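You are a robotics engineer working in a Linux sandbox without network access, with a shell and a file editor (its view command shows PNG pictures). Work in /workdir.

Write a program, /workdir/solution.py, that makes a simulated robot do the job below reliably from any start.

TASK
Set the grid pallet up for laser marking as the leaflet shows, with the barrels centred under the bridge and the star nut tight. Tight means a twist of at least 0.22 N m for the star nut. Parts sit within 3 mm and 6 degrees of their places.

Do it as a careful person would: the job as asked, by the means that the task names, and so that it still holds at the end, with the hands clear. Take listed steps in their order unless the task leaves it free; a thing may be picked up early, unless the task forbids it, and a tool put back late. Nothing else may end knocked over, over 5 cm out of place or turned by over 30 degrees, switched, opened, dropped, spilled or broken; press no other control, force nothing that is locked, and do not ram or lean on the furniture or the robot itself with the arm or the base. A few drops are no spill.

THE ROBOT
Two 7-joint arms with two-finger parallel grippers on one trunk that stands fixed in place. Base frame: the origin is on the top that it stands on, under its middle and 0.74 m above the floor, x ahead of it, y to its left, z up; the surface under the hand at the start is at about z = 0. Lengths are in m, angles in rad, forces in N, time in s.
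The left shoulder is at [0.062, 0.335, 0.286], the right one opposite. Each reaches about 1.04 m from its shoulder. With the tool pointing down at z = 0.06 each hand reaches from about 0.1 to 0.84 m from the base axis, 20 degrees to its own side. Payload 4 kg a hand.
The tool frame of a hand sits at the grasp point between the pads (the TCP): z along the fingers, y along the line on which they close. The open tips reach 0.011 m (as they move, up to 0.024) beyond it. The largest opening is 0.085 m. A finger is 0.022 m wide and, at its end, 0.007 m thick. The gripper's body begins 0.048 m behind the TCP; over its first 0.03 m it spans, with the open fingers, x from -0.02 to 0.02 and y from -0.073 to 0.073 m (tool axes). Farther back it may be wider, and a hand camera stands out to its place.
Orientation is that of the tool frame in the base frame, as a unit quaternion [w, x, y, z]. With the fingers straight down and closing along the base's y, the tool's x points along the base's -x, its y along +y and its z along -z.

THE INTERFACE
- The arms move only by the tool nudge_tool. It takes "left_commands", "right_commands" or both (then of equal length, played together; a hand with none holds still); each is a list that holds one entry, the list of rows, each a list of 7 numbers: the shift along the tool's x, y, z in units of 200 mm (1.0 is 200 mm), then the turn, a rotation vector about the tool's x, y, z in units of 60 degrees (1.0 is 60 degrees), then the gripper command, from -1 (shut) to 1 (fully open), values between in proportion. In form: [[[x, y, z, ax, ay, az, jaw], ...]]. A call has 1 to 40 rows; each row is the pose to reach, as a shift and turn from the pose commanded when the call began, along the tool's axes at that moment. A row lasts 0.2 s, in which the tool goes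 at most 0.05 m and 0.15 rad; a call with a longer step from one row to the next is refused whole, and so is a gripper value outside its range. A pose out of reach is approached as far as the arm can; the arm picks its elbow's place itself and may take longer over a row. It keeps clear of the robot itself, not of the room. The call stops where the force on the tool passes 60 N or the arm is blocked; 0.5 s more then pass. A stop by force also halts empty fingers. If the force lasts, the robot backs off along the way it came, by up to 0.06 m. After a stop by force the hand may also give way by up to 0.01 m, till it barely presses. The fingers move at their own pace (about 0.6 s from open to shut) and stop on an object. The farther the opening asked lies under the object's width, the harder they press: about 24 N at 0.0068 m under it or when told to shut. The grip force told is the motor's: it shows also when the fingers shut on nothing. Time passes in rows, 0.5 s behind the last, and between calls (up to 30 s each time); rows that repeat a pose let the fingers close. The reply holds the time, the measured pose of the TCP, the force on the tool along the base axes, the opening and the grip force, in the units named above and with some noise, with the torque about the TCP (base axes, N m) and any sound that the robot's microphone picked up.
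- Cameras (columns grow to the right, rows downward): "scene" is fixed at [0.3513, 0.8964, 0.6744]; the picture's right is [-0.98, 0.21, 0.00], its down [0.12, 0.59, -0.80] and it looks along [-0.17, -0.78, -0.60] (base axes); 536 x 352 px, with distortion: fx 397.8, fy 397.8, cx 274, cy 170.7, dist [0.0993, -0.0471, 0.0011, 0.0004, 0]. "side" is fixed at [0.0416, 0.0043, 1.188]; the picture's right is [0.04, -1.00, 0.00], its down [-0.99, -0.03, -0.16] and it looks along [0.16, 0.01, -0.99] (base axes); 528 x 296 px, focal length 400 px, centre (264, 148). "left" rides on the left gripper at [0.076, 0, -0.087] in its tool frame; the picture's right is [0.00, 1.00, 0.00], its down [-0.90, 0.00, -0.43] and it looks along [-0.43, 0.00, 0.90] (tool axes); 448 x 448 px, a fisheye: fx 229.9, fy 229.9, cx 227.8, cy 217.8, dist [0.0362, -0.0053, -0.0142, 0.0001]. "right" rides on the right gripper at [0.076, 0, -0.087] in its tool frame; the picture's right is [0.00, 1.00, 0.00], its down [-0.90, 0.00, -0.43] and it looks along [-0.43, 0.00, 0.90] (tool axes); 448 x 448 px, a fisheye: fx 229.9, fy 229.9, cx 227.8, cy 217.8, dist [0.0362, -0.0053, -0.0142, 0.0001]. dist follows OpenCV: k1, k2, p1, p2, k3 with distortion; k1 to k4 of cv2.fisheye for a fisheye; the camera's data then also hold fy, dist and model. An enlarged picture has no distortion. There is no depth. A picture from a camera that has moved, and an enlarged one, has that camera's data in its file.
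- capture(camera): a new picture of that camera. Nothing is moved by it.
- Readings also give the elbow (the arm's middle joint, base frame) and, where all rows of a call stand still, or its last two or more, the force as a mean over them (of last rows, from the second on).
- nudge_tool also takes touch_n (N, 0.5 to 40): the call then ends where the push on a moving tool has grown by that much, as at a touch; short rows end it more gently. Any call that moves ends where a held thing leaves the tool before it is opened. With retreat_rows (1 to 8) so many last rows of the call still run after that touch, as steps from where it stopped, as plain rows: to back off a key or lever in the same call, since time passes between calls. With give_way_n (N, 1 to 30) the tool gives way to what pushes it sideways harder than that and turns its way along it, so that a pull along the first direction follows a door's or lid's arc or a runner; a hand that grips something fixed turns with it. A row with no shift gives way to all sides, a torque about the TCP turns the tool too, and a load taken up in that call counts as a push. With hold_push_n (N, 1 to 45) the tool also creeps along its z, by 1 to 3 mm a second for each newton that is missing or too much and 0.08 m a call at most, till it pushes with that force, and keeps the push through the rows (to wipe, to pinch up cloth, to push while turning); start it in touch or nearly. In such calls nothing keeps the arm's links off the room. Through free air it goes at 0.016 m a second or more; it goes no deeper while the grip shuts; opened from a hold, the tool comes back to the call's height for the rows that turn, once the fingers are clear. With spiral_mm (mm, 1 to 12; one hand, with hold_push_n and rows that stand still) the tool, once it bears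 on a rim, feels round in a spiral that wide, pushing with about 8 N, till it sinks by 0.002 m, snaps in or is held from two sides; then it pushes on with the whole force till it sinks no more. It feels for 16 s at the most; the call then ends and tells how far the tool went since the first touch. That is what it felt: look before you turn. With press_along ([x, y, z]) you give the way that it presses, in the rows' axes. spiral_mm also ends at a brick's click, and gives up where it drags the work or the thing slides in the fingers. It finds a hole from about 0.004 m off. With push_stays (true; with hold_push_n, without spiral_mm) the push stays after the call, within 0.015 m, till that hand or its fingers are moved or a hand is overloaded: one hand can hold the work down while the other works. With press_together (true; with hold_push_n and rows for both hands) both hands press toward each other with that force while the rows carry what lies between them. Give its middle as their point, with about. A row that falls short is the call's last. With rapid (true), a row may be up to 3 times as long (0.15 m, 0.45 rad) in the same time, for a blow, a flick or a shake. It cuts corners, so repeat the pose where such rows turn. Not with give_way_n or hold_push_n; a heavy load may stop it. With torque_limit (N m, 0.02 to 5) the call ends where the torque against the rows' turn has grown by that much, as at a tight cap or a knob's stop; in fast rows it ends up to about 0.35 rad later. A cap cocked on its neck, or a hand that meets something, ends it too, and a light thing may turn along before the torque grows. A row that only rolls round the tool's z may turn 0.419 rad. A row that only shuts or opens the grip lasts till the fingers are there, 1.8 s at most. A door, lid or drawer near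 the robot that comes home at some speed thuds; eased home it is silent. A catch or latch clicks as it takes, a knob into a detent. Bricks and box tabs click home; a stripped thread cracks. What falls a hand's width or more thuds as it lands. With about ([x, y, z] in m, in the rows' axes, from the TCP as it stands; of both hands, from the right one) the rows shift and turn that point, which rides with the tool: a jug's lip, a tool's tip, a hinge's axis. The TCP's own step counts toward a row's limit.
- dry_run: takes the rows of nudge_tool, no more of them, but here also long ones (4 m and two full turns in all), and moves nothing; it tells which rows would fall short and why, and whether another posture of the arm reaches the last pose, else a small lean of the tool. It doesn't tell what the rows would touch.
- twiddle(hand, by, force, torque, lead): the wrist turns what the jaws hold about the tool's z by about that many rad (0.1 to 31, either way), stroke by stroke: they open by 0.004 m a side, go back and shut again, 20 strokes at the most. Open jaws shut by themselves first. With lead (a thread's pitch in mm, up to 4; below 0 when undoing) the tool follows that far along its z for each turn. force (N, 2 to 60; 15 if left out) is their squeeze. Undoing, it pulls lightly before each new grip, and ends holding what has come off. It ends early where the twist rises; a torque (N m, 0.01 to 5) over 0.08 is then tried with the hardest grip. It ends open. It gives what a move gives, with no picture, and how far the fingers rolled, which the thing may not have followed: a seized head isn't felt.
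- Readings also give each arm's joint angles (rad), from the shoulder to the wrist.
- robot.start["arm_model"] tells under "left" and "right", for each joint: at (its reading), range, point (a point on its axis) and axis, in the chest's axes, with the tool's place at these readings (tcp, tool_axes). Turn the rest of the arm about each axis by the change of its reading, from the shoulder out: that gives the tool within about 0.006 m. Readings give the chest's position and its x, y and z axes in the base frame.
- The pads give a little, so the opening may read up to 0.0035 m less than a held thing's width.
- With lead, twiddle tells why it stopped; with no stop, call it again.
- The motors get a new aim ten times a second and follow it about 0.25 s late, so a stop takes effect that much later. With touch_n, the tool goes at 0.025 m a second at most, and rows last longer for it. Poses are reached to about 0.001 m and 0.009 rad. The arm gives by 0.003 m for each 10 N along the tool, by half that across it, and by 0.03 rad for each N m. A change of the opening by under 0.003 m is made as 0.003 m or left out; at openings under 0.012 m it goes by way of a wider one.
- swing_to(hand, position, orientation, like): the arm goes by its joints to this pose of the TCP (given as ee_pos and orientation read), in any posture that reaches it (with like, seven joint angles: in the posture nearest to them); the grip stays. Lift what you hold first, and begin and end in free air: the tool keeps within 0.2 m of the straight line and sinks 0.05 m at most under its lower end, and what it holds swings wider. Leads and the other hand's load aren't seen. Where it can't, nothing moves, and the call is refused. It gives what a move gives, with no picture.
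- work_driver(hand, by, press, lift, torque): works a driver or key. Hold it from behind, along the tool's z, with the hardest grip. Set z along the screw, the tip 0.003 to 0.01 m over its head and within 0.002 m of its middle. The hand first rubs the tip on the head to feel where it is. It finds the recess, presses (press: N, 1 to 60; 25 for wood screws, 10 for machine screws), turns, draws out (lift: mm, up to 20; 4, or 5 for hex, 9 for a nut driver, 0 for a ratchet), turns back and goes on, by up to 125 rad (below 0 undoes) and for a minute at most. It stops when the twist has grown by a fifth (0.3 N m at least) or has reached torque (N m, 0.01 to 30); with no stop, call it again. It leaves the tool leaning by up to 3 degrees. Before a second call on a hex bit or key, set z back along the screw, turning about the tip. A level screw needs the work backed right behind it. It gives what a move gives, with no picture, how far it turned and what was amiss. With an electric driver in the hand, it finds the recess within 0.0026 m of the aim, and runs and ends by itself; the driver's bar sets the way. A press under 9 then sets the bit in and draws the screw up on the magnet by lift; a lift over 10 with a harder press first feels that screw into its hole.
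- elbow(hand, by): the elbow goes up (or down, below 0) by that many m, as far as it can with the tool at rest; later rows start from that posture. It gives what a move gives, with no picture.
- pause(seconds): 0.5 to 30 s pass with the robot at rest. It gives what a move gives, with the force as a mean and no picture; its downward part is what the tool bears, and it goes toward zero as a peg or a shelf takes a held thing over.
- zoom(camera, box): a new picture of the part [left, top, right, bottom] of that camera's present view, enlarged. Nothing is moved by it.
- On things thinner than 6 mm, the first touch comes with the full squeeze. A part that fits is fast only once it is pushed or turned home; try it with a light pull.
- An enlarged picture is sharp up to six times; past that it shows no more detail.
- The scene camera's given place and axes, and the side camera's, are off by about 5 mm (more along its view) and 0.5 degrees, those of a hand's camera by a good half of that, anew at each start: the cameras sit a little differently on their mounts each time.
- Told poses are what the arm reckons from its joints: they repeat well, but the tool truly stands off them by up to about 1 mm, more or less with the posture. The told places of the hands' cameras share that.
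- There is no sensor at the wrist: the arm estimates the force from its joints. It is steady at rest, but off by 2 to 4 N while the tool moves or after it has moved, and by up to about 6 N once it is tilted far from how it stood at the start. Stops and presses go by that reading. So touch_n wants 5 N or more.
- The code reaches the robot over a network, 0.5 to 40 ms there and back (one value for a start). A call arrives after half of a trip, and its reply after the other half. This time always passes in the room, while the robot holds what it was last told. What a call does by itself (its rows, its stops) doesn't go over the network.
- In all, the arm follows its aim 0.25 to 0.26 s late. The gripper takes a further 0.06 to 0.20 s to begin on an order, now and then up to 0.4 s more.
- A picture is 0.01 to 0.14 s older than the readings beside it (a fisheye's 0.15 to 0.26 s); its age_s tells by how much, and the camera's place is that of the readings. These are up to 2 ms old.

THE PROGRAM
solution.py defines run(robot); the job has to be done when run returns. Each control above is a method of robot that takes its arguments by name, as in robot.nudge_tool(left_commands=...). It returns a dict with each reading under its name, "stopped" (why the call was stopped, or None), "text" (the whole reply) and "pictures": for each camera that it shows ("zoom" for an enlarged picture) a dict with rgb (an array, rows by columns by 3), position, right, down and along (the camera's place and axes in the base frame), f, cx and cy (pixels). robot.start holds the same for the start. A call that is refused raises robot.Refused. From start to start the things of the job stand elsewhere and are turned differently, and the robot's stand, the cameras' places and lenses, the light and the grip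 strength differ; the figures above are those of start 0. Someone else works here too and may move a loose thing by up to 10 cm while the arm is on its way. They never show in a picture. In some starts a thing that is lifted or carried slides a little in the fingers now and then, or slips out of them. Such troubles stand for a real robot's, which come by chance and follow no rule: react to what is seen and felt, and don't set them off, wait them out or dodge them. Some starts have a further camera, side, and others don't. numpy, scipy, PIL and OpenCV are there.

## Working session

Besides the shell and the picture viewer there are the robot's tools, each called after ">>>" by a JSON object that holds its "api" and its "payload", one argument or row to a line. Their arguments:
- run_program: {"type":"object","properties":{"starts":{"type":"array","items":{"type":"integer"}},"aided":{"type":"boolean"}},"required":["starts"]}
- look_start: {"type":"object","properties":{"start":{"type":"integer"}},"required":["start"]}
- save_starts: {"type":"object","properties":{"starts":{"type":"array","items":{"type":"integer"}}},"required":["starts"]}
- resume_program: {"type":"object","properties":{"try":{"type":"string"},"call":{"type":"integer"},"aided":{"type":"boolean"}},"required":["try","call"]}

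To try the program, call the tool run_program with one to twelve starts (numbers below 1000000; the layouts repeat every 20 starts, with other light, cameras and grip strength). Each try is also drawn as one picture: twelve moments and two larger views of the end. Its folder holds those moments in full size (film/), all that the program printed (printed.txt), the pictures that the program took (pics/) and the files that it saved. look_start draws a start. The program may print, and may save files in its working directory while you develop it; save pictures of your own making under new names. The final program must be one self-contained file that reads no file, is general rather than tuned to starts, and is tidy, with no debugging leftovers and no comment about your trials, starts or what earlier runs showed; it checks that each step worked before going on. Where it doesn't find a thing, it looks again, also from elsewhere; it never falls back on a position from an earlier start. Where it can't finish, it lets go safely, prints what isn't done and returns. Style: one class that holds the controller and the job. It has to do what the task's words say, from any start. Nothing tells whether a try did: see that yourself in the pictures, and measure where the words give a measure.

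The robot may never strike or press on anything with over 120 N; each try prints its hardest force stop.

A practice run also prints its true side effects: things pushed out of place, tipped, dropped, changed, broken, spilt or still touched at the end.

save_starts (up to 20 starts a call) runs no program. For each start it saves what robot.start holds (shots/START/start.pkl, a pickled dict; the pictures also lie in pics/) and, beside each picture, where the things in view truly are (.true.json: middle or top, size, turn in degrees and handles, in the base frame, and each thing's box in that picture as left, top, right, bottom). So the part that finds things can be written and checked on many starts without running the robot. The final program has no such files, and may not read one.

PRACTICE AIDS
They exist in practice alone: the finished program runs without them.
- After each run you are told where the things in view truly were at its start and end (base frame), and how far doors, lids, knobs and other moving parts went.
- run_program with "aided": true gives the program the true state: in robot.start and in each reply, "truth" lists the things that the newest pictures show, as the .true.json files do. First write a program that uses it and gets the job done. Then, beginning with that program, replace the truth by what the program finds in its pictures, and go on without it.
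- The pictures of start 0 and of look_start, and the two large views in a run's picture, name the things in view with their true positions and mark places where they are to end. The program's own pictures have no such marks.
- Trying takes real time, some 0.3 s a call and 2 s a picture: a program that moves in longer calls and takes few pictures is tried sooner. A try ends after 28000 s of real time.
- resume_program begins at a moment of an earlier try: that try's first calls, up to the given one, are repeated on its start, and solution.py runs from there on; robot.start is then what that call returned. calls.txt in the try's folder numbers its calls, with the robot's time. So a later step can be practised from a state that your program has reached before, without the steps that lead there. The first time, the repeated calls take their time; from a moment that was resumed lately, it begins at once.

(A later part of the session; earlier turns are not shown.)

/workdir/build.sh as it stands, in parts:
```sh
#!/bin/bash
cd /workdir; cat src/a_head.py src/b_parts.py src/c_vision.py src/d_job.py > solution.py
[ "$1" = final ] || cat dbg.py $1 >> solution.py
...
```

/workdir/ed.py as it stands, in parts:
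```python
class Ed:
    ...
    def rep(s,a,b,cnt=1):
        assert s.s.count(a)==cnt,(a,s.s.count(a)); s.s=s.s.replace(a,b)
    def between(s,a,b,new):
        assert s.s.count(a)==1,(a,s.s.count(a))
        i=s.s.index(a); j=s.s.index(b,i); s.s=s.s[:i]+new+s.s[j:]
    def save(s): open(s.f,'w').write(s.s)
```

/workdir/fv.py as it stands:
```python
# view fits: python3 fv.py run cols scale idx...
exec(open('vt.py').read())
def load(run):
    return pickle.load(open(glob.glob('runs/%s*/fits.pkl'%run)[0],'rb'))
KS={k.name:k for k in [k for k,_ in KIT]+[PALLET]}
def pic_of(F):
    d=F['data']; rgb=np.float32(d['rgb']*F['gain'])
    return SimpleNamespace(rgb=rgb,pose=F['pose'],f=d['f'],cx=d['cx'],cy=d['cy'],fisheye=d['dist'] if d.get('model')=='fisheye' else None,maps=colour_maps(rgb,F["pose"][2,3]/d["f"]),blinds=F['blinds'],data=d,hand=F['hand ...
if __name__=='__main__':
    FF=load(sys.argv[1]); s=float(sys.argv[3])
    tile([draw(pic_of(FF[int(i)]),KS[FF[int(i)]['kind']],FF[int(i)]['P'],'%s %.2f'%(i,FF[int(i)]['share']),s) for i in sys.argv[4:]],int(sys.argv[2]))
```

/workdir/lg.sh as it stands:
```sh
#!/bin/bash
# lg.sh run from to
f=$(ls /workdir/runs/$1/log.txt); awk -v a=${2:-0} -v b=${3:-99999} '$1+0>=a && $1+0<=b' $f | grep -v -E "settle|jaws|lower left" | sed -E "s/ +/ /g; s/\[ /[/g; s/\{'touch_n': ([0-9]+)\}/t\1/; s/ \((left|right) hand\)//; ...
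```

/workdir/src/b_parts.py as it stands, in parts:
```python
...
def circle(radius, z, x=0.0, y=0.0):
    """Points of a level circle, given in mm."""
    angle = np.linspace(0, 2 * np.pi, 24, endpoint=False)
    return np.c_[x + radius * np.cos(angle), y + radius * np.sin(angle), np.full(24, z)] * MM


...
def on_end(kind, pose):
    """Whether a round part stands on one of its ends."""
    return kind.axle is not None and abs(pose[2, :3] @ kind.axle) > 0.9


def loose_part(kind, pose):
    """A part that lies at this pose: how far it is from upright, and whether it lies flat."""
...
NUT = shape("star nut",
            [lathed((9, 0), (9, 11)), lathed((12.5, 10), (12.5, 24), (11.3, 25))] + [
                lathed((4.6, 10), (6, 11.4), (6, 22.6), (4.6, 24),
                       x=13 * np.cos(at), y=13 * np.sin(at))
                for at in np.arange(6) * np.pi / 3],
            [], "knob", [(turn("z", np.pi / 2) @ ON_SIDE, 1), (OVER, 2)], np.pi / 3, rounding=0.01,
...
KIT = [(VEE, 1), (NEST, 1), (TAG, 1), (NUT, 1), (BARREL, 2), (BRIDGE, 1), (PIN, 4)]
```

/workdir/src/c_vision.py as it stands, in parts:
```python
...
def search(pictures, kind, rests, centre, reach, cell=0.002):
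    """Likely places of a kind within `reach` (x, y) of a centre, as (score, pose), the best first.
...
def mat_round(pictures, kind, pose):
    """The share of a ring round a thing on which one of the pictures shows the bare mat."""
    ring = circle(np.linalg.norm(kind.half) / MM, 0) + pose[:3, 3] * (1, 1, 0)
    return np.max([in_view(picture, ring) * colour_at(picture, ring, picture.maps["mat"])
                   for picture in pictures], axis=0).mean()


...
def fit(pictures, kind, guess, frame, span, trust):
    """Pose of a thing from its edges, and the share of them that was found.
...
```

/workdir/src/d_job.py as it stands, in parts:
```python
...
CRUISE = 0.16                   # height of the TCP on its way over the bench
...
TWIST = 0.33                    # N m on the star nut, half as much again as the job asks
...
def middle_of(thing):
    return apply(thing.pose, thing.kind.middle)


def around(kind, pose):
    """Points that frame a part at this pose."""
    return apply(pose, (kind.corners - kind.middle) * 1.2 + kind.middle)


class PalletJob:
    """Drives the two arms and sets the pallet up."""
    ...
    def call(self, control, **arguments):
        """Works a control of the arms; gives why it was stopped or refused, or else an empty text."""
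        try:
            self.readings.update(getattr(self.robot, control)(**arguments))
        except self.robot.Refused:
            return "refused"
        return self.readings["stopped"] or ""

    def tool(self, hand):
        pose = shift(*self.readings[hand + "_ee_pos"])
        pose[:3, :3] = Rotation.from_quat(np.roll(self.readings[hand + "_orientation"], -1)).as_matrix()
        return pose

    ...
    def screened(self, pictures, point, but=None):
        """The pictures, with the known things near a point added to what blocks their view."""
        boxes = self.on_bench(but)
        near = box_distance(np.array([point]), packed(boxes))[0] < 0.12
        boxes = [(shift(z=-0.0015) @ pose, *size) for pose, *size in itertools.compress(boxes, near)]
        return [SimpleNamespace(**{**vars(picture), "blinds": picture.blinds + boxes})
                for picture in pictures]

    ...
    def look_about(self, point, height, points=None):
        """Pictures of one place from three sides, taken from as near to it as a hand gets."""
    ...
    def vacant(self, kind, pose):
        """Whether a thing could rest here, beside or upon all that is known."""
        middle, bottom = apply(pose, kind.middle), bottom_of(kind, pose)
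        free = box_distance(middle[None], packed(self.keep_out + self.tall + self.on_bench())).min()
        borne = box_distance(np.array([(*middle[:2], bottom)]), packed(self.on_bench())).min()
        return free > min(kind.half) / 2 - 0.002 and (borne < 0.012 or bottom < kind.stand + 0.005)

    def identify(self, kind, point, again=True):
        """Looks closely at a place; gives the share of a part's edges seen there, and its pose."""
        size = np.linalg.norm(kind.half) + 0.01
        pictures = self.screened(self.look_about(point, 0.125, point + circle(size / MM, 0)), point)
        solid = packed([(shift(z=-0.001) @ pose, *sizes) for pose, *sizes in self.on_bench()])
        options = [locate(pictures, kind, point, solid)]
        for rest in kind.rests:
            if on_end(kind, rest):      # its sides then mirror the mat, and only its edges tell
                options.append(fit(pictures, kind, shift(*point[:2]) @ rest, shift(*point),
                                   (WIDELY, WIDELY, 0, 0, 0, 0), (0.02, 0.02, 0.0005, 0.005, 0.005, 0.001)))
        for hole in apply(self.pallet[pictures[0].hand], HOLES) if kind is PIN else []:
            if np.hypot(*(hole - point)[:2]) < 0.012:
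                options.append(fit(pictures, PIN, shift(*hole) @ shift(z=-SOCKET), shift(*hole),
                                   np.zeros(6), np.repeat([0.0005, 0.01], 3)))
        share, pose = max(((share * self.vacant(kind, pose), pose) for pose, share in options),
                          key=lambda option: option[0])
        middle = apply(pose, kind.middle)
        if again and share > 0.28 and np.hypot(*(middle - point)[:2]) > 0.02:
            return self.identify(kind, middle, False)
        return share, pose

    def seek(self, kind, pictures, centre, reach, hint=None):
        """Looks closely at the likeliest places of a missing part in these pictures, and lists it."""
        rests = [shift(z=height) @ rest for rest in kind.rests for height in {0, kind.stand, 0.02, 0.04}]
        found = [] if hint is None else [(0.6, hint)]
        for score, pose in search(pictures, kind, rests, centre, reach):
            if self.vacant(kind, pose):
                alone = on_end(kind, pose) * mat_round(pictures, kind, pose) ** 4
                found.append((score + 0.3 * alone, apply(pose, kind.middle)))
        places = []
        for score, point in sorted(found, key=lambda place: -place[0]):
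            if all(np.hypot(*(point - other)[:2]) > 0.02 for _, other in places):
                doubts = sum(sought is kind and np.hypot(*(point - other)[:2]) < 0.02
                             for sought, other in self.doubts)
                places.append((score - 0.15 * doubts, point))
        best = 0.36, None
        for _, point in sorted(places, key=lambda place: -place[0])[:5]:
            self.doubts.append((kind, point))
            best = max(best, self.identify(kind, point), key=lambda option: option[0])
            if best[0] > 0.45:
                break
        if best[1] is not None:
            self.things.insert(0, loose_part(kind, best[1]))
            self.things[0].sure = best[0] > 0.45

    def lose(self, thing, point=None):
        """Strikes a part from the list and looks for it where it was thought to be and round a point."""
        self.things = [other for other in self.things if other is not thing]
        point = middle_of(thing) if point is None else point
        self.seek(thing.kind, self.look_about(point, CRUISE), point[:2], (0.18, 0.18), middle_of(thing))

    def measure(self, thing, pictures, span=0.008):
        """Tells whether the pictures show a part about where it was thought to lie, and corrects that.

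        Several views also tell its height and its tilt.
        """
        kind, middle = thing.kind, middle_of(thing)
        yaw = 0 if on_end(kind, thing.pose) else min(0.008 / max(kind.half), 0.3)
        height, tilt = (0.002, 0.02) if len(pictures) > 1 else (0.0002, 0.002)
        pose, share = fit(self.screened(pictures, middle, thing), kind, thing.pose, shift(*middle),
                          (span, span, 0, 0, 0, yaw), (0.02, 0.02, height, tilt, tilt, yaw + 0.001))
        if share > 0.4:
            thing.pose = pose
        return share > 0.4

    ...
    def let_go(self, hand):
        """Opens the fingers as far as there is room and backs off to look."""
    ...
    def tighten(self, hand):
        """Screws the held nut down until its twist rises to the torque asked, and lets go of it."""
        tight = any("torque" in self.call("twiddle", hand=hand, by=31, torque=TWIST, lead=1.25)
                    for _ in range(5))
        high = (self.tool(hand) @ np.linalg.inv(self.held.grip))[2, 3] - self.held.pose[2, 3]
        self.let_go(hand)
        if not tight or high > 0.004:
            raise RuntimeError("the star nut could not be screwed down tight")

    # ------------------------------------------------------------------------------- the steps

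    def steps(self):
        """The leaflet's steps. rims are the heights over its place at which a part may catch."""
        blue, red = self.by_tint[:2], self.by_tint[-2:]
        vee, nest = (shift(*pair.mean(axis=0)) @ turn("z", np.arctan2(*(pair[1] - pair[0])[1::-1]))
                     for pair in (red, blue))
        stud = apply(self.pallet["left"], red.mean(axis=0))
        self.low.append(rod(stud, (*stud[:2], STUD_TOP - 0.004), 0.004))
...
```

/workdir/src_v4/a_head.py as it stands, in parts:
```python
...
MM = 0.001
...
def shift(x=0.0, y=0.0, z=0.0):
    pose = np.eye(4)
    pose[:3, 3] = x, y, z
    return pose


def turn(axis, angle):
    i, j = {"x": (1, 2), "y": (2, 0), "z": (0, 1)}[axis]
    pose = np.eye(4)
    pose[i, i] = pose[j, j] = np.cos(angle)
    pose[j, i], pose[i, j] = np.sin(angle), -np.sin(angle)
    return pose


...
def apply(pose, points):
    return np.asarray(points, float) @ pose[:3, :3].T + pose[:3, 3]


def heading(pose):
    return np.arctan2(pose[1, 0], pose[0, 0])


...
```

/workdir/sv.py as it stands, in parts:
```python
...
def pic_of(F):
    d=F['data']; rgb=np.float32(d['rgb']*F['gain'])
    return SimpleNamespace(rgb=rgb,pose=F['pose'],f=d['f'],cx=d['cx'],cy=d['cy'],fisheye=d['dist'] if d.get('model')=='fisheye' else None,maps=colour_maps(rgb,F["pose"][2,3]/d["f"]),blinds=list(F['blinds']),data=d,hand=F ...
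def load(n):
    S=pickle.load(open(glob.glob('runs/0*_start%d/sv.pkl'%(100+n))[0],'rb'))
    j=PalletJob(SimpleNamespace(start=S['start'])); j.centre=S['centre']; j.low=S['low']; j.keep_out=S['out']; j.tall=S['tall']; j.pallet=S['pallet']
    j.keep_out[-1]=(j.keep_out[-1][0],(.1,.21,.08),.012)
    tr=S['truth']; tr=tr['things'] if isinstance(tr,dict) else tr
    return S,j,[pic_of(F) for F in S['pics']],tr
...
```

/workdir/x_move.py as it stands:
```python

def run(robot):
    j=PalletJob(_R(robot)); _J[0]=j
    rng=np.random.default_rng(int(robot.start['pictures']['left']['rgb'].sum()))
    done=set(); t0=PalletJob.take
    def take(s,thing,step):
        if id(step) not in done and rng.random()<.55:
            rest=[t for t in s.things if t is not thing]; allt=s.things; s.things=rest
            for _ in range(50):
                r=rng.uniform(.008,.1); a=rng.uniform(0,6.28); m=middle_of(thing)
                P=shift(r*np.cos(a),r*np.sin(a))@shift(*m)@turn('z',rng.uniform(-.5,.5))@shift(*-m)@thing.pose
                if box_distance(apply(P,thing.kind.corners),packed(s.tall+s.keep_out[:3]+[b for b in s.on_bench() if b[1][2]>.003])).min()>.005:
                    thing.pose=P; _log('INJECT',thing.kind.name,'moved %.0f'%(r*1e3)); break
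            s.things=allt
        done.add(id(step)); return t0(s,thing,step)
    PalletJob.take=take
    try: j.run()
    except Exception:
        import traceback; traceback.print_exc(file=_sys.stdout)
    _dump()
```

```bash
cd /workdir; python3 sm.py 027 | cut -c1-520; ./lg.sh 027_start213 1040 1400 200 | grep -v "pallet share" | grep -v "TRAVEL.*True" | tail -14;  ./lg.sh 027_start205 0 4000 170 | grep -E "bridge" | head -24
```

```text
027_start205 put 9 elb 0.47 t 3691.3 INJECT:pin@101 LOST:pin@119 loc.65 INJECT:pin@211 LOST:pin@216 loc.71 SPIRAL@273 INJECT:pin@296 LOST:pin@303 loc.43 SPIRAL@381 INJECT:blo@397 LOST:blo@409 loc.51 INJECT:tag@519 LOST:tag@533 loc.81 INJECT:bar@592 LOST:bar@604 loc.68 INJECT:bar@670 LOST:bar@675 loc.22 loc.63 INJECT:bri@808 LOST:bri@821 loc.26 loc.61 loc.27 loc.47 loc.35 loc.38 loc.47 loc.01 loc.13 loc.27 loc.01 loc.32 loc.22 loc.07 loc.02 loc.05 loc.22 loc.33 loc.30 loc.10 loc.01 loc.01 loc.01 loc.32 loc.18 loc.42
027_start207 put 11 elb 0.34 t 1288.3 INJECT:pin@142 LOST:pin@146 loc.68 INJECT:pin@267 LOST:pin@272 loc.15 INJECT:nes@419 LOST:nes@434 loc.76 INJECT:tag@509 LOST:tag@513 loc.91 INJECT:bar@577 INJECT:bar@614 LOST:bar@619 loc.20 loc.69 INJECT:bri@752 LOST:bri@764 loc.53 DET@795 LOST:bri@816 loc.40 loc.24 loc.29 loc.25 loc.87 INJECT:nut@1020 LOST:nut@1035 loc.88 
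027_start210 put 11 elb 0 t 1207.8 INJECT:pin@101 LOST:pin@109 loc.68 INJECT:pin@205 LOST:pin@210 loc.71 INJECT:pin@274 LOST:pin@280 loc.68 SPIRAL@338 INJECT:bar@472 LOST:bar@483 loc.24 loc.25 loc.27 loc.71 INJECT:bri@687 LOST:bri@695 loc.31 loc.28 loc.24 loc.39 loc.00 loc.15 DET@891 PUSH@927 DET@971 
027_start213 put 10 elb 0.23 t 1321.9 INJECT:pin@144 LOST:pin@148 loc.65 INJECT:pin@213 LOST:pin@218 loc.74 INJECT:pin@279 LOST:pin@284 loc.00 loc.00 loc.00 loc.17 loc.00 loc.34 loc.32 loc.29 loc.27 loc.13 loc.28 INJECT:blo@652 LOST:blo@657 loc.57 INJECT:nes@729 LOST:nes@734 loc.74 INJECT:bar@824 LOST:bar@834 loc.67 INJECT:bri@972 LOST:bri@984 loc.86 INJECT:nut@1052 LOST:nut@1066 loc.88 Not done: the star nut could not be screwed down tight. Still to be set up: star nut.
1080.9 SEEK#8 star nut truth [([72, -109, 13], 38.0, 0)]
1094.4 locate#151 ar nut at [72.1 -109.1 12.5] share 0.88 [71.5 -109. 13.5] yaw -141.9 tilt 1.3| true [72. -109. 13.] yaw 38.0 tilt 0
1094.4 sought nu[71 -109 12]
1094.4 plan star nut FINAL cost 0.1 left lean -0.00>-0.00 w 34 open 54 grip [0. 0. 31.8] q7 -2.2 -0.2 cpu 0.0
1105.3 fit#152 ar nut share 0.90 step [-0.1 -0.6 -0. 0.1 -0.1 -10.2] [71.4 -109.7 12.5] yaw -142.5 tilt 0.0| true [72. -109. 13.] yaw 38.0 tilt 0
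1105.3 plan star nut FINAL cost 0.1 left lean -0.00>0.00 w 34 open 54 grip [-0. 0. 31.8] q7 -2.2 -0.2 cpu 0.0
1107.1 nudge t8 -> [71.5 -109.4 31. ] F [-0.5, -0.6, 1.5] w 54.5 
1111.6 fit#153 ar nut share 0.54 step [-0.4 0.2 -0.1 -0.1 -1. 0.7] [71. -109.8 12.4] yaw -142.4 tilt 0.1| true [72. -109. 13.] yaw 38.0 tilt 0
1118.3 fit#154 ar nut share 0.37 step [0.8 -0.2 2. -0.2 -1.5 -2.1] [390.8 8.6 120.2] yaw 150.2 tilt 0.0| true [391. 10. 118.] yaw -30.0 tilt 0
1128.8 nudge t6 -> row 7: TOUCH [389.2 9.1 110.8] F [-0.3, 0.2, 0.4] w 34.4 
1130.7 seat z 102.4
1130.7 twiddle [389.3 9.5 109. ] F [-0.4, -0.8, -2.1] w 51.2 [('fingers rolled', 16.406)]
1195.3 twiddle [389.5 9.2 107. ] F [-1.3, 0.3, 0.8] w 51.2 [('fingers rolled', 12.566)]
1255.2 twiddle [389.7 8.8 107.2] F [-0.4, -0.9, -1.7] w 51.2 the twist at the wrist rose to the torque asked for [('fingers rolled', 9.652)]
 808.9 INJECT clamp bridge moved 33
 808.9 plan clamp bridge FINAL cost 1.9 right lean 0.12>0.12 w 20 open 40 grip [2.1 0. 32. ] q7 -0.1 -0.7 cpu 0.1
 821.0 fit#104 bridge share 0.37 step [-7.4 -7.9 -0. -0. -0. -230.3] [215.7 -490.4 9.5] yaw -39.8 tilt 0.0| true [192. -469. 10.] yaw -40.0 tilt 0
 821.0 LOST clamp bridge at [223.2 -482.5 9.5]
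 836.6 SEEK#7 clamp bridge truth [([192, -469, 10], -40.0, 0)]
 851.5 locate#105 bridge at [309.2 -396.5 47. ] share 0.26 [301.9 -373.4 15.4] yaw 180.0 tilt 170.8| true [192. -469. 10.] yaw -40.0 tilt 0
 873.5 locate#106 bridge at [223.2 -482.5 9.5] share 0.61 [188.8 -471.9 21.2] yaw 140.2 tilt 145.0| true [192. -469. 10.] yaw -40.0 tilt 0
 894.8 locate#107 bridge at [197.2 -462.5 10. ] share 0.27 [193.7 -465.5 18.4] yaw 144.8 tilt 37.4| true [192. -469. 10.] yaw -40.0 tilt 0
 916.3 locate#108 bridge at [321.2 -372.5 10. ] share 0.47 [310. -341. 15.5] yaw -89.8 tilt 170.6| true [192. -469. 10.] yaw -40.0 tilt 0
 938.2 locate#109 bridge at [310. -341. 15.5] share 0.35 [309.8 -327.5 15.4] yaw 90.0 tilt 172.4| true [192. -469. 10.] yaw -40.0 tilt 0
 959.6 locate#110 bridge at [321.2 -350.5 10. ] share 0.38 [309.7 -329.2 14.5] yaw 90.0 tilt 178.5| true [192. -469. 10.] yaw -40.0 tilt 0
 991.6 locate#111 bridge at [309.7 -329.2 14.5] share 0.47 [309.2 -334.8 6.7] yaw 90.0 tilt 174.8| true [192. -469. 10.] yaw -40.0 tilt 0
1037.8 SEEK#8 clamp bridge truth [([192, -469, 10], -40.0, 0)]
1058.5 locate#112 bridge at [11. -540. 47.] share 0.01 [24.8 -527.7 -24. ] yaw -62.1 tilt 176.1| true [192. -469. 10.] yaw -40.0 tilt 0
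1087.2 locate#113 bridge at [317. 342. 47.] share 0.13 [275.5 330.7 34.9] yaw -141.4 tilt 157.9| true [192. -469. 10.] yaw -40.0 tilt 0
1113.0 locate#114 bridge at [347. -364. 47.] share 0.27 [309. -369.4 18.1] yaw -180.0 tilt 167.6| true [192. -469. 10.] yaw -40.0 tilt 0
1144.7 locate#115 bridge at [15. 532. 47.] share 0.01 [20.2 503.2 117.6] yaw -107.8 tilt 66.1| true [192. -469. 10.] yaw -40.0 tilt 0
1174.1 locate#116 bridge at [325. -320. 47.] share 0.32 [310.4 -287.4 23.4] yaw -90.6 tilt 17.2| true [192. -469. 10.] yaw -40.0 tilt 0
1205.8 locate#117 bridge at [310.4 -287.4 23.4] share 0.22 [301.3 -265.9 11. ] yaw 91.0 tilt 3.8| true [192. -469. 10.] yaw -40.0 tilt 0
1255.7 SEEK#9 clamp bridge truth [([192, -469, 10], -40.0, 0)]
1274.4 locate#118 bridge at [11. -542. 47.] share 0.07 [25. -574.6 141. ] yaw 142.5 tilt 117.1| true [192. -469. 10.] yaw -40.0 tilt 0
1300.0 locate#119 bridge at [597. -532. 47.] share 0.02 [583.4 -529.5 -20.4] yaw -129.0 tilt 178.9| true [192. -469. 10.] yaw -40.0 tilt 0
1331.6 locate#120 bridge at [497. 508. 47.] share 0.05 [493.4 543.9 147.1] yaw 158.6 tilt 88.2| true [192. -469. 10.] yaw -40.0 tilt 0
1359.1 locate#121 bridge at [313. -302. 47.] share 0.22 [302. -270.5 10.5] yaw 89.8 tilt 0.6| true [192. -469. 10.] yaw -40.0 tilt 0
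```

```bash
cd /workdir; ./lg.sh 027_start213 278 640 150 | grep -E "LOST|SEEK|locate|sought|x3" | sed -E 's/step \[[^]]*\]//; s/yaw.*\| true/true/' | cut -c1-120 | head -40; ./lg.sh 027_start210 686 1000 200 | grep -E "LOST|SEEK|locate|sought|plan|nudge" | sed -E 's/step \[[^]]*\]//' | cut -c1-170 | head -20
```

```text
 284.1 LOST locating pin at [460.8 223.2 15. ]
 308.4 SEEK#2 locating pin truth [([390, 70, 23], 178.0, 0), ([391, 188, 15], -19.0, 0), ([310, 30, 23], -28.0, 0), ([39
 332.1 locate#36 ng pin at [286.8 291.2 15. ] share 0.00 [267.4 282.4 2.6] true [391. 188. 15.] yaw -19.0 tilt 0
 332.1 fit#40 ng pin x3 share 0.26  [271.3 283.2 14.3] true [391. 188. 15.] yaw -19.0 tilt 0
 351.0 locate#41 ng pin at [286.8 329.2 15. ] share 0.00 [266.3 336.8 2.6] true [391. 188. 15.] yaw -19.0 tilt 0
 351.0 fit#45 ng pin x3 share 0.25  [271.3 321.9 14.4] true [391. 188. 15.] yaw -19.0 tilt 0
 378.0 locate#46 ng pin at [286.8 375.2 15. ] share 0.00 [267.7 392.9 3.1] true [391. 188. 15.] yaw -19.0 tilt 0
 378.0 fit#50 ng pin x3 share 0.26  [280.9 358.5 15.1] true [391. 188. 15.] yaw -19.0 tilt 0
 409.0 locate#51 ng pin at [284.8 267.2 15. ] share 0.17 [265.9 260.4 1.1] true [391. 188. 15.] yaw -19.0 tilt 0
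 409.0 fit#55 ng pin x3 share 0.26  [271.4 281.6 14.4] true [391. 188. 15.] yaw -19.0 tilt 0
 440.4 locate#56 ng pin at [300.8 395.2 35. ] share 0.00 [323.1 374.6 8.6] true [391. 188. 15.] yaw -19.0 tilt 0
 440.4 fit#60 ng pin x3 share 0.23  [305.5 389.9 14.2] true [391. 188. 15.] yaw -19.0 tilt 0
 440.4 sought bl[495 374 14] ne[367 402 13] ta[291 -203 15] nu[75 -
 482.4 SEEK#3 locating pin truth [([390, 70, 23], 178.0, 0), ([391, 188, 15], -19.0, 0), ([390, -50, 23], 30.0, 0)]
 501.8 locate#61 ng pin at [331. -346. 35.] share 0.34 [310.8 -348.1 29.2] true [390. -50. 23.] yaw 30.0 tilt 0
 501.8 fit#65 ng pin x3 share 0.12  [316.5 -347.6 14.7] true [390. -50. 23.] yaw 30.0 tilt 0
 521.6 locate#66 ng pin at [310.8 -348.1 29.2] share 0.32 [293.1 -346.7 29. ] true [390. -50. 23.] yaw 30.0 tilt 0
 521.6 fit#70 ng pin x3 share 0.15  [317.1 -347.2 15.1] true [390. -50. 23.] yaw 30.0 tilt 0
 553.0 locate#71 ng pin at [283. -348. 35.] share 0.29 [278.4 -345.4 31.7] true [390. -50. 23.] yaw 30.0 tilt 0
 553.0 fit#75 ng pin x3 share 0.13  [266.9 -348.6 14.4] true [390. -50. 23.] yaw 30.0 tilt 0
 573.6 locate#76 ng pin at [331. -300. 35.] share 0.27 [310.1 -295.5 31. ] true [390. -50. 23.] yaw 30.0 tilt 0
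 573.6 fit#80 ng pin x3 share 0.23  [315.2 -298.4 14.8] true [390. -50. 23.] yaw 30.0 tilt 0
 595.5 locate#81 ng pin at [395. 10. 55.] share 0.13 [392.2 8.9 58.8] true [390. -50. 23.] yaw 30.0 tilt 0
 595.5 fit#85 ng pin x3 share 0.18  [392.5 25.1 14.4] true [390. 70. 23.] yaw 178.0 tilt 0
 615.6 locate#86 ng pin at [391. 188. 15.] share 0.28 [378.6 189.7 19.6] true [391. 188. 15.] yaw -19.0 tilt 0
 615.6 fit#90 ng pin x3 share 0.69  [391.2 186.9 15.6] true [391. 188. 15.] yaw -19.0 tilt 0
 615.6 sought pi[391 186 14] bl[495 374 14] ne[367 402 13] ta[291 -203
 687.8 plan clamp bridge FINAL cost 0.8 left lean -0.00>-0.00 w 20 open 40 grip [0. -0. 30.8] q7 -1.4 0.9 cpu 0.1
 695.0 LOST clamp bridge at [111.8 -46.5 9.5]
 718.1 SEEK#4 clamp bridge truth [([150, -74, 10], -35.0, 0)]
 746.1 locate#105 bridge at [251.8 -216.5 47. ] share 0.31 [274.1 -186.7 17.1] yaw -90.4 tilt 170.6| true [150. -74. 10.] yaw -35.0 tilt 0
 767.6 locate#106 bridge at [274.1 -186.7 17.1] share 0.28 [276. -173.8 18.2] yaw 87.9 tilt 172.6| true [150. -74. 10.] yaw -35.0 tilt 0
 788.3 locate#107 bridge at [275.8 -184.5 47. ] share 0.24 [280.4 -169.1 15.7] yaw 87.9 tilt 1.9| true [150. -74. 10.] yaw -35.0 tilt 0
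 810.5 locate#108 bridge at [149.8 -72.5 9.5] share 0.39 [148.9 -78. 18.5] yaw -31.5 tilt 41.4| true [150. -74. 10.] yaw -35.0 tilt 0
 852.6 locate#109 bridge at [-56.2 -216.5 47. ] share 0.00 [-43.2 -253.6 141.4] yaw -5.4 tilt 90.6| true [150. -74. 10.] yaw -35.0 tilt 0
 891.9 locate#110 bridge at [251.8 -172.5 47. ] share 0.15 [278.2 -167.7 14.8] yaw 83.4 tilt 6.9| true [150. -74. 10.] yaw -35.0 tilt 0
 891.9 sought br[148 -78 18]T0t nu[164 -279 12]
 891.9 plan clamp bridge DETOUR [160. -60.] cost 4.3 left lean -0.00>0.24 w 20 open 40 grip [-4.2 0. 30.3] q7 2.2 -0.1 cpu 0.1
 909.5 plan clamp bridge DETOUR [160. -60.] cost 4.1 left lean -0.00>0.24 w 20 open 40 grip [-4.2 0. 30.3] q7 2.2 -0.1 cpu 0.1
 912.0 nudge t8 -> [147.4 -76.1 39.9] F [-1.3, 0.0, -0.3] w 40.3 
 925.9 nudge t6 -> row 4: TOUCH [161.2 -64.6 40.6] F [-0.6, -1.9, 0.2] w 20.1 
 927.1 nudge t14 -> row 5: TOUCH [161.2 -64.8 40.6] F [-0.8, -2.3, -0.3] w 20.1 
 931.8 nudge t6 -> row 9: TOUCH [161.9 -65. 40.7] F [-1.3, -0.7, -1.6] w 20.1 
 938.8 plan clamp bridge FINAL cost 0.4 left lean -0.00>0.00 w 20 open 40 grip [-0. 0. 30.8] q7 -0.1 0.9 cpu 0.0
 941.9 plan clamp bridge FINAL cost 0.4 left lean -0.00>0.00 w 20 open 40 grip [-0. -0. 30.8] q7 -0.1 0.9 cpu 0.0
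 943.8 nudge t8 -> [160.2 -61. 31.2] F [-1.6, -1.3, 0.2] w 40.9 
 958.2 nudge t6 -> row 18: TOUCH [390.2 58.9 83.5] F [-0.4, -0.2, 0.1] w 20.1 
```

```bash
cd /workdir; cat > sk7.py <<'E'
exec(open('sv.py').read().split("if __name__")[0])
KS={k.name:k for k,_ in KIT}; SV={}
def cands(s,lay):
    kind=KS[s['kind']]; P=[pic_of(p) for p in s['pics']]
    if lay not in SV: SV.clear(); SV[lay]=[pic_of(F) for F in pickle.load(open(glob.glob('runs/0*_start%d/sv.pkl'%(100+lay))[0],'rb'))['pics']]
    j=PalletJob.__new__(PalletJob); j.low=s['boxes']; j.things=[]; j.held=None; j.tall=[]; j.keep_out=list(s['out'])
    j.keep_out+=[(shift(z=.003)@b[0],b[1],b[2]) for b in s['boxes'] if abs(b[1][0]-.085)<1e-4]
    rests=[shift(z=h)@r for r in kind.rests for h in {0,kind.stand,.02,.04}]
    old=np.array([(sc,*apply(p,kind.middle)) for sc,p in search(SV[lay],kind,rests,s['centre'],s['reach'])]+[(0,9,9,9)])
    out=[]
    for sc,p in search(P,kind,rests,s['centre'],s['reach']):
        if j.vacant(kind,p):
            m=apply(p,kind.middle); d=np.hypot(*(old[:,1:3]-m[:2]).T)
            out.append((sc,mat_round(P,kind,shift(*m)),(old[:,0]*(d<.01)).max(),(old[:,0]*(d<.008+max(kind.half)/2)).max(),*m))
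    return np.array(out)
D=[]
for run,T,idx in (('026_start205',(.207,.379),(0,4,5)),('026_start207',(.137,.354),(0,1,2))):
    S=pickle.load(open('runs/%s/seek.pkl'%run,'rb'))
    for i in idx: D.append((run,i,S[i]['kind'],np.array(T),cands(S[i],int(run[-3:])%20)))
for f in sorted(glob.glob('runs/02[147]*/seek.pkl')):
    n=0
    for i,s in enumerate(pickle.load(open(f,'rb'))):
        T=[np.array(t['centre']) for t in s['truth'] or [] if t['name']==s['kind']]
        T=[t for t in T if not any(np.linalg.norm(b[0][:3,3]-t)<.007 for b in s['boxes'])]
        if len(T)==1 and s['kind'] in('locating pin','sensor barrel','clamp bridge') and n<8 and 'out' in s:
            n+=1; D.append((f[5:17],i,s['kind'],T[0],cands(s,int(f[14:17])%20)))
pickle.dump(D,open('cands.pkl','wb'))
E
time python3 sk7.py; cat > sk8.py <<'E'
import pickle,numpy as np,itertools
D=pickle.load(open('cands.pkl','rb')); H={'locating pin':.015,'sensor barrel':.035,'clamp bridge':.047}
def rank(C,T,k,w):
    if not len(C): return 99
    key=C[:,0]+w[0]*C[:,1]**w[1]-w[2]*C[:,1+w[3]]; pl=[]
    for p in C[np.argsort(-key)][:,4:6]:
        if all(np.hypot(*(p-q))>.02 for q in pl):
            if np.hypot(*(p-T[:2]))<.02+H[k]*.3: return len(pl)
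            pl.append(p)
    return 99
res=[]
for w in itertools.product((0,.15,.3,.45),(1,2,4),(0,.3,.5,.7,1),(1,2)):
    r=[rank(C,T,k,w) for _,_,k,T,C in D]; res.append((np.mean(np.minimum(r,25)),w,r))
base=res[0]; res.sort(key=lambda x:x[0])
print(''.join(k.split()[-1][:2].rjust(3) for _,_,k,_,_ in D))
for m,w,r in [base]+res[:8]: print(''.join('%3d'%x for x in r),'%.2f'%m,w)
E
python3 sk8.py
```

```text
 pi pi pi pi pi pi pi br br br ba ba ba ba ba ba pi pi ba pi pi pi pi pi pi br pi ba ba br br br pi pi ba ba br pi pi br pi pi pi ba ba br br br pi pi ba br br pi pi pi ba br pi pi pi pi ba br
  0  8 21  0  4  3  1  1  0  5 99 99 99 99 99 99  2  1  0  0  0  1  0  0  1  1  1  6 14  7  1  4  3  2  0  0  2  0  2  0  0  0  0  0  0  1  7  8  0  0  0  0  0  0  0  0  2  2  0  0  4  5  0  0 4.22 (0, 1, 0, 1)
  0  4  6  0  2  0  0  1  0  2 99 99 99 99 99 99  2  1  0  0  0  0  0  0  2  0  1  6 14  7  2  4  3  2  0  0  3  0  2  0  0  0  0  0  0  1  5  6  0  0  1  0  0  0  0  0  2  0  0  0  5  5  0  0 3.73 (0.15, 4, 0, 1)
  0  4  6  0  2  0  0  1  0  2 99 99 99 99 99 99  2  1  0  0  0  0  0  0  2  0  1  6 14  7  2  4  3  2  0  0  3  0  2  0  0  0  0  0  0  1  5  6  0  0  1  0  0  0  0  0  2  0  0  0  5  5  0  0 3.73 (0.15, 4, 0, 2)
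  0  4  2  0  1  0  0  1  0  0 99 99 99 99 99 99  2  1  0  0  0  0  0  0  2  0  1  6 14  8  7  4  3  3  0  0  4  0  2  0  0  0  0  0  1  0  4  4  0  0  1  0  0  0  0  0  2  0  0  0  6  6  0  0 3.73 (0.3, 4, 0, 1)
  0  4  2  0  1  0  0  1  0  0 99 99 99 99 99 99  2  1  0  0  0  0  0  0  2  0  1  6 14  8  7  4  3  3  0  0  4  0  2  0  0  0  0  0  1  0  4  4  0  0  1  0  0  0  0  0  2  0  0  0  6  6  0  0 3.73 (0.3, 4, 0, 2)
  0  5  7  0  3  1  0  1  0  3 99 99 99 99 99 99  2  1  0  0  0  0  0  0  2  0  2  6 15  7  2  4  3  2  0  0  3  0  2  0  0  0  0  0  0  1  6  6  0  0  1  0  0  0  0  0  2  1  0  0  5  4  0  0 3.86 (0.15, 2, 0, 1)
  0  5  7  0  3  1  0  1  0  3 99 99 99 99 99 99  2  1  0  0  0  0  0  0  2  0  2  6 15  7  2  4  3  2  0  0  3  0  2  0  0  0  0  0  0  1  6  6  0  0  1  0  0  0  0  0  2  1  0  0  5  4  0  0 3.86 (0.15, 2, 0, 2)
  0  4  2  0  1  0  0  2  0  1 99 99 99 99 99 99  4  2  0  0  0  0  0  0  2  0  2  7 19  9  5  4  4  3  0  0  4  1  3  0  0  0  0  0  0  0  4  4  0  0  1  0  0  0  0  0  2  0  0  0  5  3  0  0 3.88 (0.3, 2, 0, 1)
  0  4  2  0  1  0  0  2  0  1 99 99 99 99 99 99  4  2  0  0  0  0  0  0  2  0  2  7 19  9  5  4  4  3  0  0  4  1  3  0  0  0  0  0  0  0  4  4  0  0  1  0  0  0  0  0  2  0  0  0  5  3  0  0 3.88 (0.3, 2, 0, 2)
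real	0m59.262s
user	0m55.737s
sys	0m4.412s
```

```bash
cd /workdir; cat >> src/c_vision.py <<'E'


def refit(pictures, kind, pose, span, rise=0.0):
    """Pose of a part that lies within `span` of this pose, and the share of its edges that was found.

    Several views also tell its tilt and its height, which may be off by as much as `rise`.
    """
    yaw = 0 if on_end(kind, pose) else min(0.008 / max(kind.half), 0.3)
    height, tilt = (max(rise, 0.002), 0.02) if len(pictures) > 1 else (0.0002, 0.002)
    return fit(pictures, kind, pose, shift(*apply(pose, kind.middle)), (span, span, rise, 0, 0, yaw),
               (0.02, 0.02, height, tilt, tilt, yaw + 0.001))
E
python3 - <<'E'
from ed import Ed
e=Ed('src/d_job.py')
e.between('''        for rest in kind.rests:
            if on_end(kind, rest):''','''        for hole in apply(self.pallet[pictures''','''        options += [refit(pictures, kind, guess, 0.012) for guess in guesses]
''')
e.rep("def identify(self, kind, point, again=True):","def identify(self, kind, point, guesses, again=True):")
e.rep("self.identify(kind, middle, False)","self.identify(kind, middle, [pose], False)")
e.between('''    def seek(''','''    def lose(''','''    def seek(self, kind, pictures, centre, reach, hint=None):
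        """Looks closely at the likeliest places of a missing part in these pictures, and lists it."""
        def near(a, b):
            return np.hypot(*(a - b)[:2]) < 0.02

        rests = [shift(z=height) @ rest for rest in kind.rests for height in {0, kind.stand, 0.02, 0.04}
                 if apply(rest, kind.middle)[2] < 0.025]
        found = [(score + 0.3 * mat_round(pictures, kind, pose) ** 4, apply(pose, kind.middle), pose)
                 for score, pose in search(pictures, kind, rests, centre, reach) if self.vacant(kind, pose)]
        places = []
        for score, point, _ in sorted(found + [(0.6, hint, None)], key=lambda place: -place[0]):
            if point is not None and not any(near(point, other) for _, other in places):
                doubts = sum(sought is kind and near(point, other) for sought, other in self.doubts)
                places.append((score - 0.15 * doubts, point))
        best = 0.36, None
        for _, point in sorted(places, key=lambda place: -place[0])[:5]:
            self.doubts.append((kind, point))
            guesses = [pose for _, middle, pose in found if near(point, middle)][:6]
            best = max(best, self.identify(kind, point, guesses), key=lambda option: option[0])
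            if best[0] > 0.45:
                break
        if best[1] is not None:
            self.things.insert(0, loose_part(kind, best[1]))
            self.things[0].sure = best[0] > 0.45

''')
e.between('''        """Tells whether the pictures show a part about where''','''        if share > 0.4:
            thing.pose''','''        """Tells whether the pictures show a part about where it was thought to lie, and corrects that."""
        pose, share = refit(self.screened(pictures, middle_of(thing), thing), thing.kind, thing.pose, span)
''')
e.between('''        tight = any("torque"''','''    # ------------------------------------------------------------------------------- the steps''','''        nut = self.held
        tight = any("torque" in self.call("twiddle", hand=hand, by=31, torque=TWIST, lead=1.25)
                    for _ in range(5))
        turned = self.tool(hand) @ np.linalg.inv(nut.grip)
        nut.pose = shift(*nut.pose[:3, 3]) @ turn("z", heading(turned))
        self.let_go(hand)
        pictures = self.look_about(middle_of(nut), CRUISE + 0.02, around(NUT, nut.pose))
        seen, share = refit(pictures, NUT, nut.pose, 0.003, 0.007)
        if not tight or share < 0.3 or seen[2, 3] - nut.pose[2, 3] > 0.003:
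            raise RuntimeError("the star nut could not be screwed down tight")

''')
e.save()
e=Ed('src/c_vision.py')
e.rep("circle(np.linalg.norm(kind.half) / MM, 0) + pose[:3, 3] * (1, 1, 0)","circle(np.linalg.norm(kind.half) / MM, 0) + apply(pose, kind.middle) * (1, 1, 0)")
e.save()
E
sed -n '/def identify/,/def seek/p' src/d_job.py; ./build.sh x_move.py
```

```text
    def identify(self, kind, point, guesses, again=True):
        """Looks closely at a place; gives the share of a part's edges seen there, and its pose."""
        size = np.linalg.norm(kind.half) + 0.01
        pictures = self.screened(self.look_about(point, 0.125, point + circle(size / MM, 0)), point)
        solid = packed([(shift(z=-0.001) @ pose, *sizes) for pose, *sizes in self.on_bench()])
        options = [locate(pictures, kind, point, solid)]
        options += [refit(pictures, kind, guess, 0.012) for guess in guesses]
        for hole in apply(self.pallet[pictures[0].hand], HOLES) if kind is PIN else []:
            if np.hypot(*(hole - point)[:2]) < 0.012:
                options.append(fit(pictures, PIN, shift(*hole) @ shift(z=-SOCKET), shift(*hole),
                                   np.zeros(6), np.repeat([0.0005, 0.01], 3)))
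        share, pose = max(((share * self.vacant(kind, pose), pose) for pose, share in options),
                          key=lambda option: option[0])
        middle = apply(pose, kind.middle)
        if again and share > 0.28 and np.hypot(*(middle - point)[:2]) > 0.02:
            return self.identify(kind, middle, [pose], False)
        return share, pose

    def seek(self, kind, pictures, centre, reach, hint=None):
1568 solution.py
```

>>> {"api": "run_program", "payload": {
  "starts": [205,213,210,215],
  "aided": true
}}

```text
start 205: the program ran to its end; ended at 1418 s after 710 calls; force stops 0; side effects: none; picture: runs/028_start205/film.png
truly, at the start (base frame, m): locating pin middle [0.159, 0.211, 0.015], turned 159.0 degrees; locating pin middle [0.423, 0.171, 0.015], turned -138.0 degrees; locating pin middle [0.207, 0.379, 0.015], turned -129.0 degrees; locating pin middle [0.161, 0.122, 0.015], turned -19.0 degrees; sensor barrel middle [0.29, -0.347, 0.018], turned -90.0 degrees; sensor barrel middle [0.29, -0.399, 0.018], turned -90.0 degrees; plate nest middle [0.331, 0.253, 0.013], turned -106.0 degrees; vee block middle [0.47, 0.288, 0.014], turned -56.0 degrees; blank tag middle [0.289, -0.261, 0.016], turned -88.0 degrees; clamp bridge middle [0.192, -0.469, 0.01], turned -40.0 degrees; star nut middle [0.418, -0.25, 0.013], turned 52.0 degrees; leaflet middle [0.62, -0.057, 0.133], turned -91.0 degrees
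truly, at the end (base frame, m): sensor barrel middle [0.39, -0.01, 0.052], turned -90.0 degrees; sensor barrel middle [0.39, -0.07, 0.052], turned -90.0 degrees; plate nest middle [0.309, 0.021, 0.033], turned 89.0 degrees; vee block middle [0.39, -0.04, 0.034], turned 90.0 degrees; blank tag middle [0.309, 0.021, 0.044], turned -91.0 degrees; clamp bridge middle [0.39, -0.039, 0.061], turned 90.0 degrees; star nut middle [0.39, -0.04, 0.083], turned -131.0 degrees

start 213: the program ran to its end; ended at 1260 s after 603 calls; force stops 0; side effects: none; picture: runs/028_start213/film.png
truly, at the start (base frame, m): locating pin middle [0.215, 0.056, 0.015], turned 77.0 degrees; locating pin middle [0.391, 0.188, 0.015], turned -19.0 degrees; locating pin middle [0.192, 0.26, 0.015], turned -96.0 degrees; locating pin middle [0.225, 0.164, 0.015], turned -63.0 degrees; sensor barrel middle [0.29, -0.297, 0.018], turned -90.0 degrees; sensor barrel middle [0.29, -0.349, 0.018], turned -90.0 degrees; plate nest middle [0.363, 0.405, 0.013], turned -143.0 degrees; vee block middle [0.493, 0.377, 0.014], turned -75.0 degrees; blank tag middle [0.29, -0.203, 0.016], turned -90.0 degrees; clamp bridge middle [0.393, -0.358, 0.01], turned -77.0 degrees; star nut middle [0.072, -0.109, 0.013], turned 38.0 degrees; leaflet middle [0.572, -0.076, 0.133], turned -90.0 degrees
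truly, at the end (base frame, m): sensor barrel middle [0.391, 0.039, 0.052], turned -90.0 degrees; sensor barrel middle [0.39, -0.021, 0.052], turned -90.0 degrees; plate nest middle [0.31, 0.07, 0.033], turned -90.0 degrees; vee block middle [0.39, 0.009, 0.034], turned -90.0 degrees; blank tag middle [0.31, 0.07, 0.044], turned -90.0 degrees; clamp bridge middle [0.39, 0.01, 0.061], turned 90.0 degrees; star nut middle [0.39, 0.01, 0.083], turned -134.0 degrees

start 210: the program ran to its end; ended at 955 s after 473 calls; force stops 0; side effects: none; picture: runs/028_start210/film.png
truly, at the start (base frame, m): locating pin middle [0.464, 0.339, 0.015], turned 174.0 degrees; locating pin middle [0.507, 0.491, 0.015], turned -166.0 degrees; locating pin middle [0.455, 0.292, 0.015], turned -143.0 degrees; locating pin middle [0.546, 0.37, 0.015], turned 121.0 degrees; sensor barrel middle [0.29, -0.247, 0.018], turned -90.0 degrees; sensor barrel middle [0.29, -0.299, 0.018], turned -90.0 degrees; plate nest middle [0.309, 0.33, 0.013], turned -104.0 degrees; vee block middle [0.339, 0.553, 0.014], turned 73.0 degrees; blank tag middle [0.293, -0.162, 0.016], turned -87.0 degrees; clamp bridge middle [0.15, -0.074, 0.01], turned -35.0 degrees; star nut middle [0.162, -0.282, 0.013], turned -32.0 degrees; leaflet middle [0.61, 0.037, 0.133], turned -86.0 degrees
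truly, at the end (base frame, m): locating pin middle [0.31, 0.16, 0.023], turned -130.0 degrees; sensor barrel middle [0.39, 0.089, 0.052], turned -90.0 degrees; sensor barrel middle [0.39, 0.029, 0.052], turned -90.0 degrees; plate nest middle [0.31, 0.12, 0.033], turned -90.0 degrees; vee block middle [0.39, 0.059, 0.034], turned 90.0 degrees; blank tag middle [0.31, 0.119, 0.044], turned -90.0 degrees; clamp bridge middle [0.391, 0.059, 0.061], turned -90.0 degrees; star nut middle [0.39, 0.06, 0.083], turned -131.0 degrees

start 215: the program ran to its end; ended at 1046 s after 507 calls; force stops 0; side effects: none; picture: runs/028_start215/film.png
truly, at the start (base frame, m): locating pin middle [0.137, 0.188, 0.015], turned -6.0 degrees; locating pin middle [0.109, 0.079, 0.015], turned 105.0 degrees; locating pin middle [0.096, 0.134, 0.015], turned -130.0 degrees; locating pin middle [0.28, 0.466, 0.015], turned 134.0 degrees; sensor barrel middle [0.24, -0.297, 0.018], turned -90.0 degrees; sensor barrel middle [0.24, -0.349, 0.018], turned -90.0 degrees; plate nest middle [0.37, 0.447, 0.013], turned 80.0 degrees; vee block middle [0.403, 0.313, 0.014], turned -12.0 degrees; blank tag middle [0.24, -0.203, 0.016], turned -90.0 degrees; clamp bridge middle [0.43, -0.306, 0.01], turned 171.0 degrees; star nut middle [0.153, 0.029, 0.013], turned -111.0 degrees; leaflet middle [0.565, -0.014, 0.133], turned -91.0 degrees
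truly, at the end (base frame, m): locating pin middle [0.26, 0.11, 0.023], turned 124.0 degrees; locating pin middle [0.34, 0.07, 0.023], turned 140.0 degrees; locating pin middle [0.34, -0.05, 0.023], turned -119.0 degrees; locating pin middle [0.26, 0.03, 0.023], turned -164.0 degrees; sensor barrel middle [0.34, 0.04, 0.052], turned -90.0 degrees; sensor barrel middle [0.34, -0.02, 0.052], turned -90.0 degrees; plate nest middle [0.26, 0.069, 0.033], turned -90.0 degrees; vee block middle [0.34, 0.01, 0.034], turned -90.0 degrees; blank tag middle [0.26, 0.069, 0.044], turned -89.0 degrees; clamp bridge middle [0.34, 0.011, 0.061], turned -90.0 degrees; star nut middle [0.34, 0.01, 0.083], turned 104.0 degrees
```

```bash
cd /workdir; python3 sm.py 028 | cut -c1-420; for r in runs/028*; do grep "ar nut x3" $r/log.txt | tail -1 | sed -E 's/ +/ /g'; done; cat > nt.py <<'E'
exec(open('fv.py').read().split("if __name__")[0])
for run in sys.argv[1:]:
    F=[F for F in load(run) if F['kind']=='star nut' and len(F['all'])==3][-1]; P=[pic_of(p) for p in F['all']]
    for dz in (0,-.004,-.007):
        pose,sh=refit(P,NUT,shift(z=dz)@F['guess'],.003,.007); print(run,dz,'%.1f %.2f'%(pose[2,3]*1e3,sh),end=' | ')
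    print()
E
python3 nt.py 028_start205 028_start213 028_start210 028_start215
```

```text
028_start205 put 11 elb 0.33 t 1407.4 INJECT:pin@134 LOST:pin@148 loc.67 INJECT:pin@210 LOST:pin@216 loc.72 INJECT:pin@278 LOST:pin@285 loc.43 INJECT:nes@414 LOST:nes@419 loc.76 DET@446 LOST:nes@495 loc.79 DET@523 LOST:nes@574 loc.75 DET@602 LOST:nes@655 loc.73 DET@683 LOST:nes@742 loc.75 INJECT:tag@810 LOST:tag@815 loc.82 SPIRAL@873 INJECT:bar@896 LOST:bar@906 loc.59 INJECT:bar@973 LOST:bar@979 loc.63 INJECT:bri@108
028_start210 put 11 elb 0.28 t 948.1 INJECT:pin@101 LOST:pin@110 loc.66 INJECT:pin@202 LOST:pin@207 loc.69 INJECT:pin@266 LOST:pin@271 loc.68 INJECT:bar@448 LOST:bar@460 loc.69 INJECT:bri@589 LOST:bri@597 loc.46 DET@694 
028_start213 put 11 elb 0.28 t 1252.6 INJECT:pin@145 LOST:pin@149 loc.66 INJECT:pin@211 LOST:pin@216 loc.74 INJECT:pin@279 LOST:pin@284 loc.07 loc.00 loc.00 loc.19 loc.18 loc.26 loc.29 loc.28 INJECT:blo@563 LOST:blo@568 loc.57 INJECT:nes@637 LOST:nes@642 loc.74 INJECT:bar@739 LOST:bar@749 loc.67 INJECT:bri@888 LOST:bri@900 loc.88 INJECT:nut@968 LOST:nut@981 loc.90 
028_start215 put 11 elb 0.27 t 1035.2 INJECT:pin@169 LOST:pin@179 loc.67 INJECT:pin@243 LOST:pin@256 loc.77 INJECT:nes@357 LOST:nes@362 loc.75 DET@389 LOST:nes@455 loc.77 INJECT:tag@521 LOST:tag@536 loc.81 SPIRAL@591 INJECT:bar@614 INJECT:bar@658 LOST:bar@664 loc.62 
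1407.4 fit#217 ar nut x3 share 0.77 step [ -0.2 0.4 -0.4 -14.4 -3.9 10.5] [390. -39.7 84.3] yaw -130.8 tilt 0.9| true [390. -40. 83.] yaw -131.0 tilt 0
 948.1 fit#131 ar nut x3 share 0.83 step [ 0.1 0. -0.9 -0.7 -5.2 9.7] [389.9 59.9 83.9] yaw -71.2 tilt 0.3| true [390. 60. 83.] yaw -131.0 tilt 0
1252.6 fit#236 ar nut x3 share 0.82 step [ -0.1 0.6 -0.6 -3.1 -20.6 11.8] [389.4 9.2 84.1] yaw 107.0 tilt 1.2| true [390. 10. 83.] yaw -134.0 tilt 0
1035.2 fit#137 ar nut x3 share 0.83 step [-0.1 0.1 -0.7 -0.4 -2. 2.1] [340.1 10.5 84.1] yaw -135.8 tilt 0.1| true [340. 10. 83.] yaw 104.0 tilt 0
028_start205 0 71.8 0.77 | 028_start205 -0.004 71.8 0.77 | 028_start205 -0.007 71.8 0.77 | 
028_start213 0 71.6 0.82 | 028_start213 -0.004 71.6 0.82 | 028_start213 -0.007 71.6 0.82 | 
028_start210 0 71.4 0.83 | 028_start210 -0.004 71.4 0.83 | 028_start210 -0.007 71.4 0.83 | 
028_start215 0 71.6 0.83 | 028_start215 -0.004 71.6 0.83 | 028_start215 -0.007 71.6 0.83 | 
```

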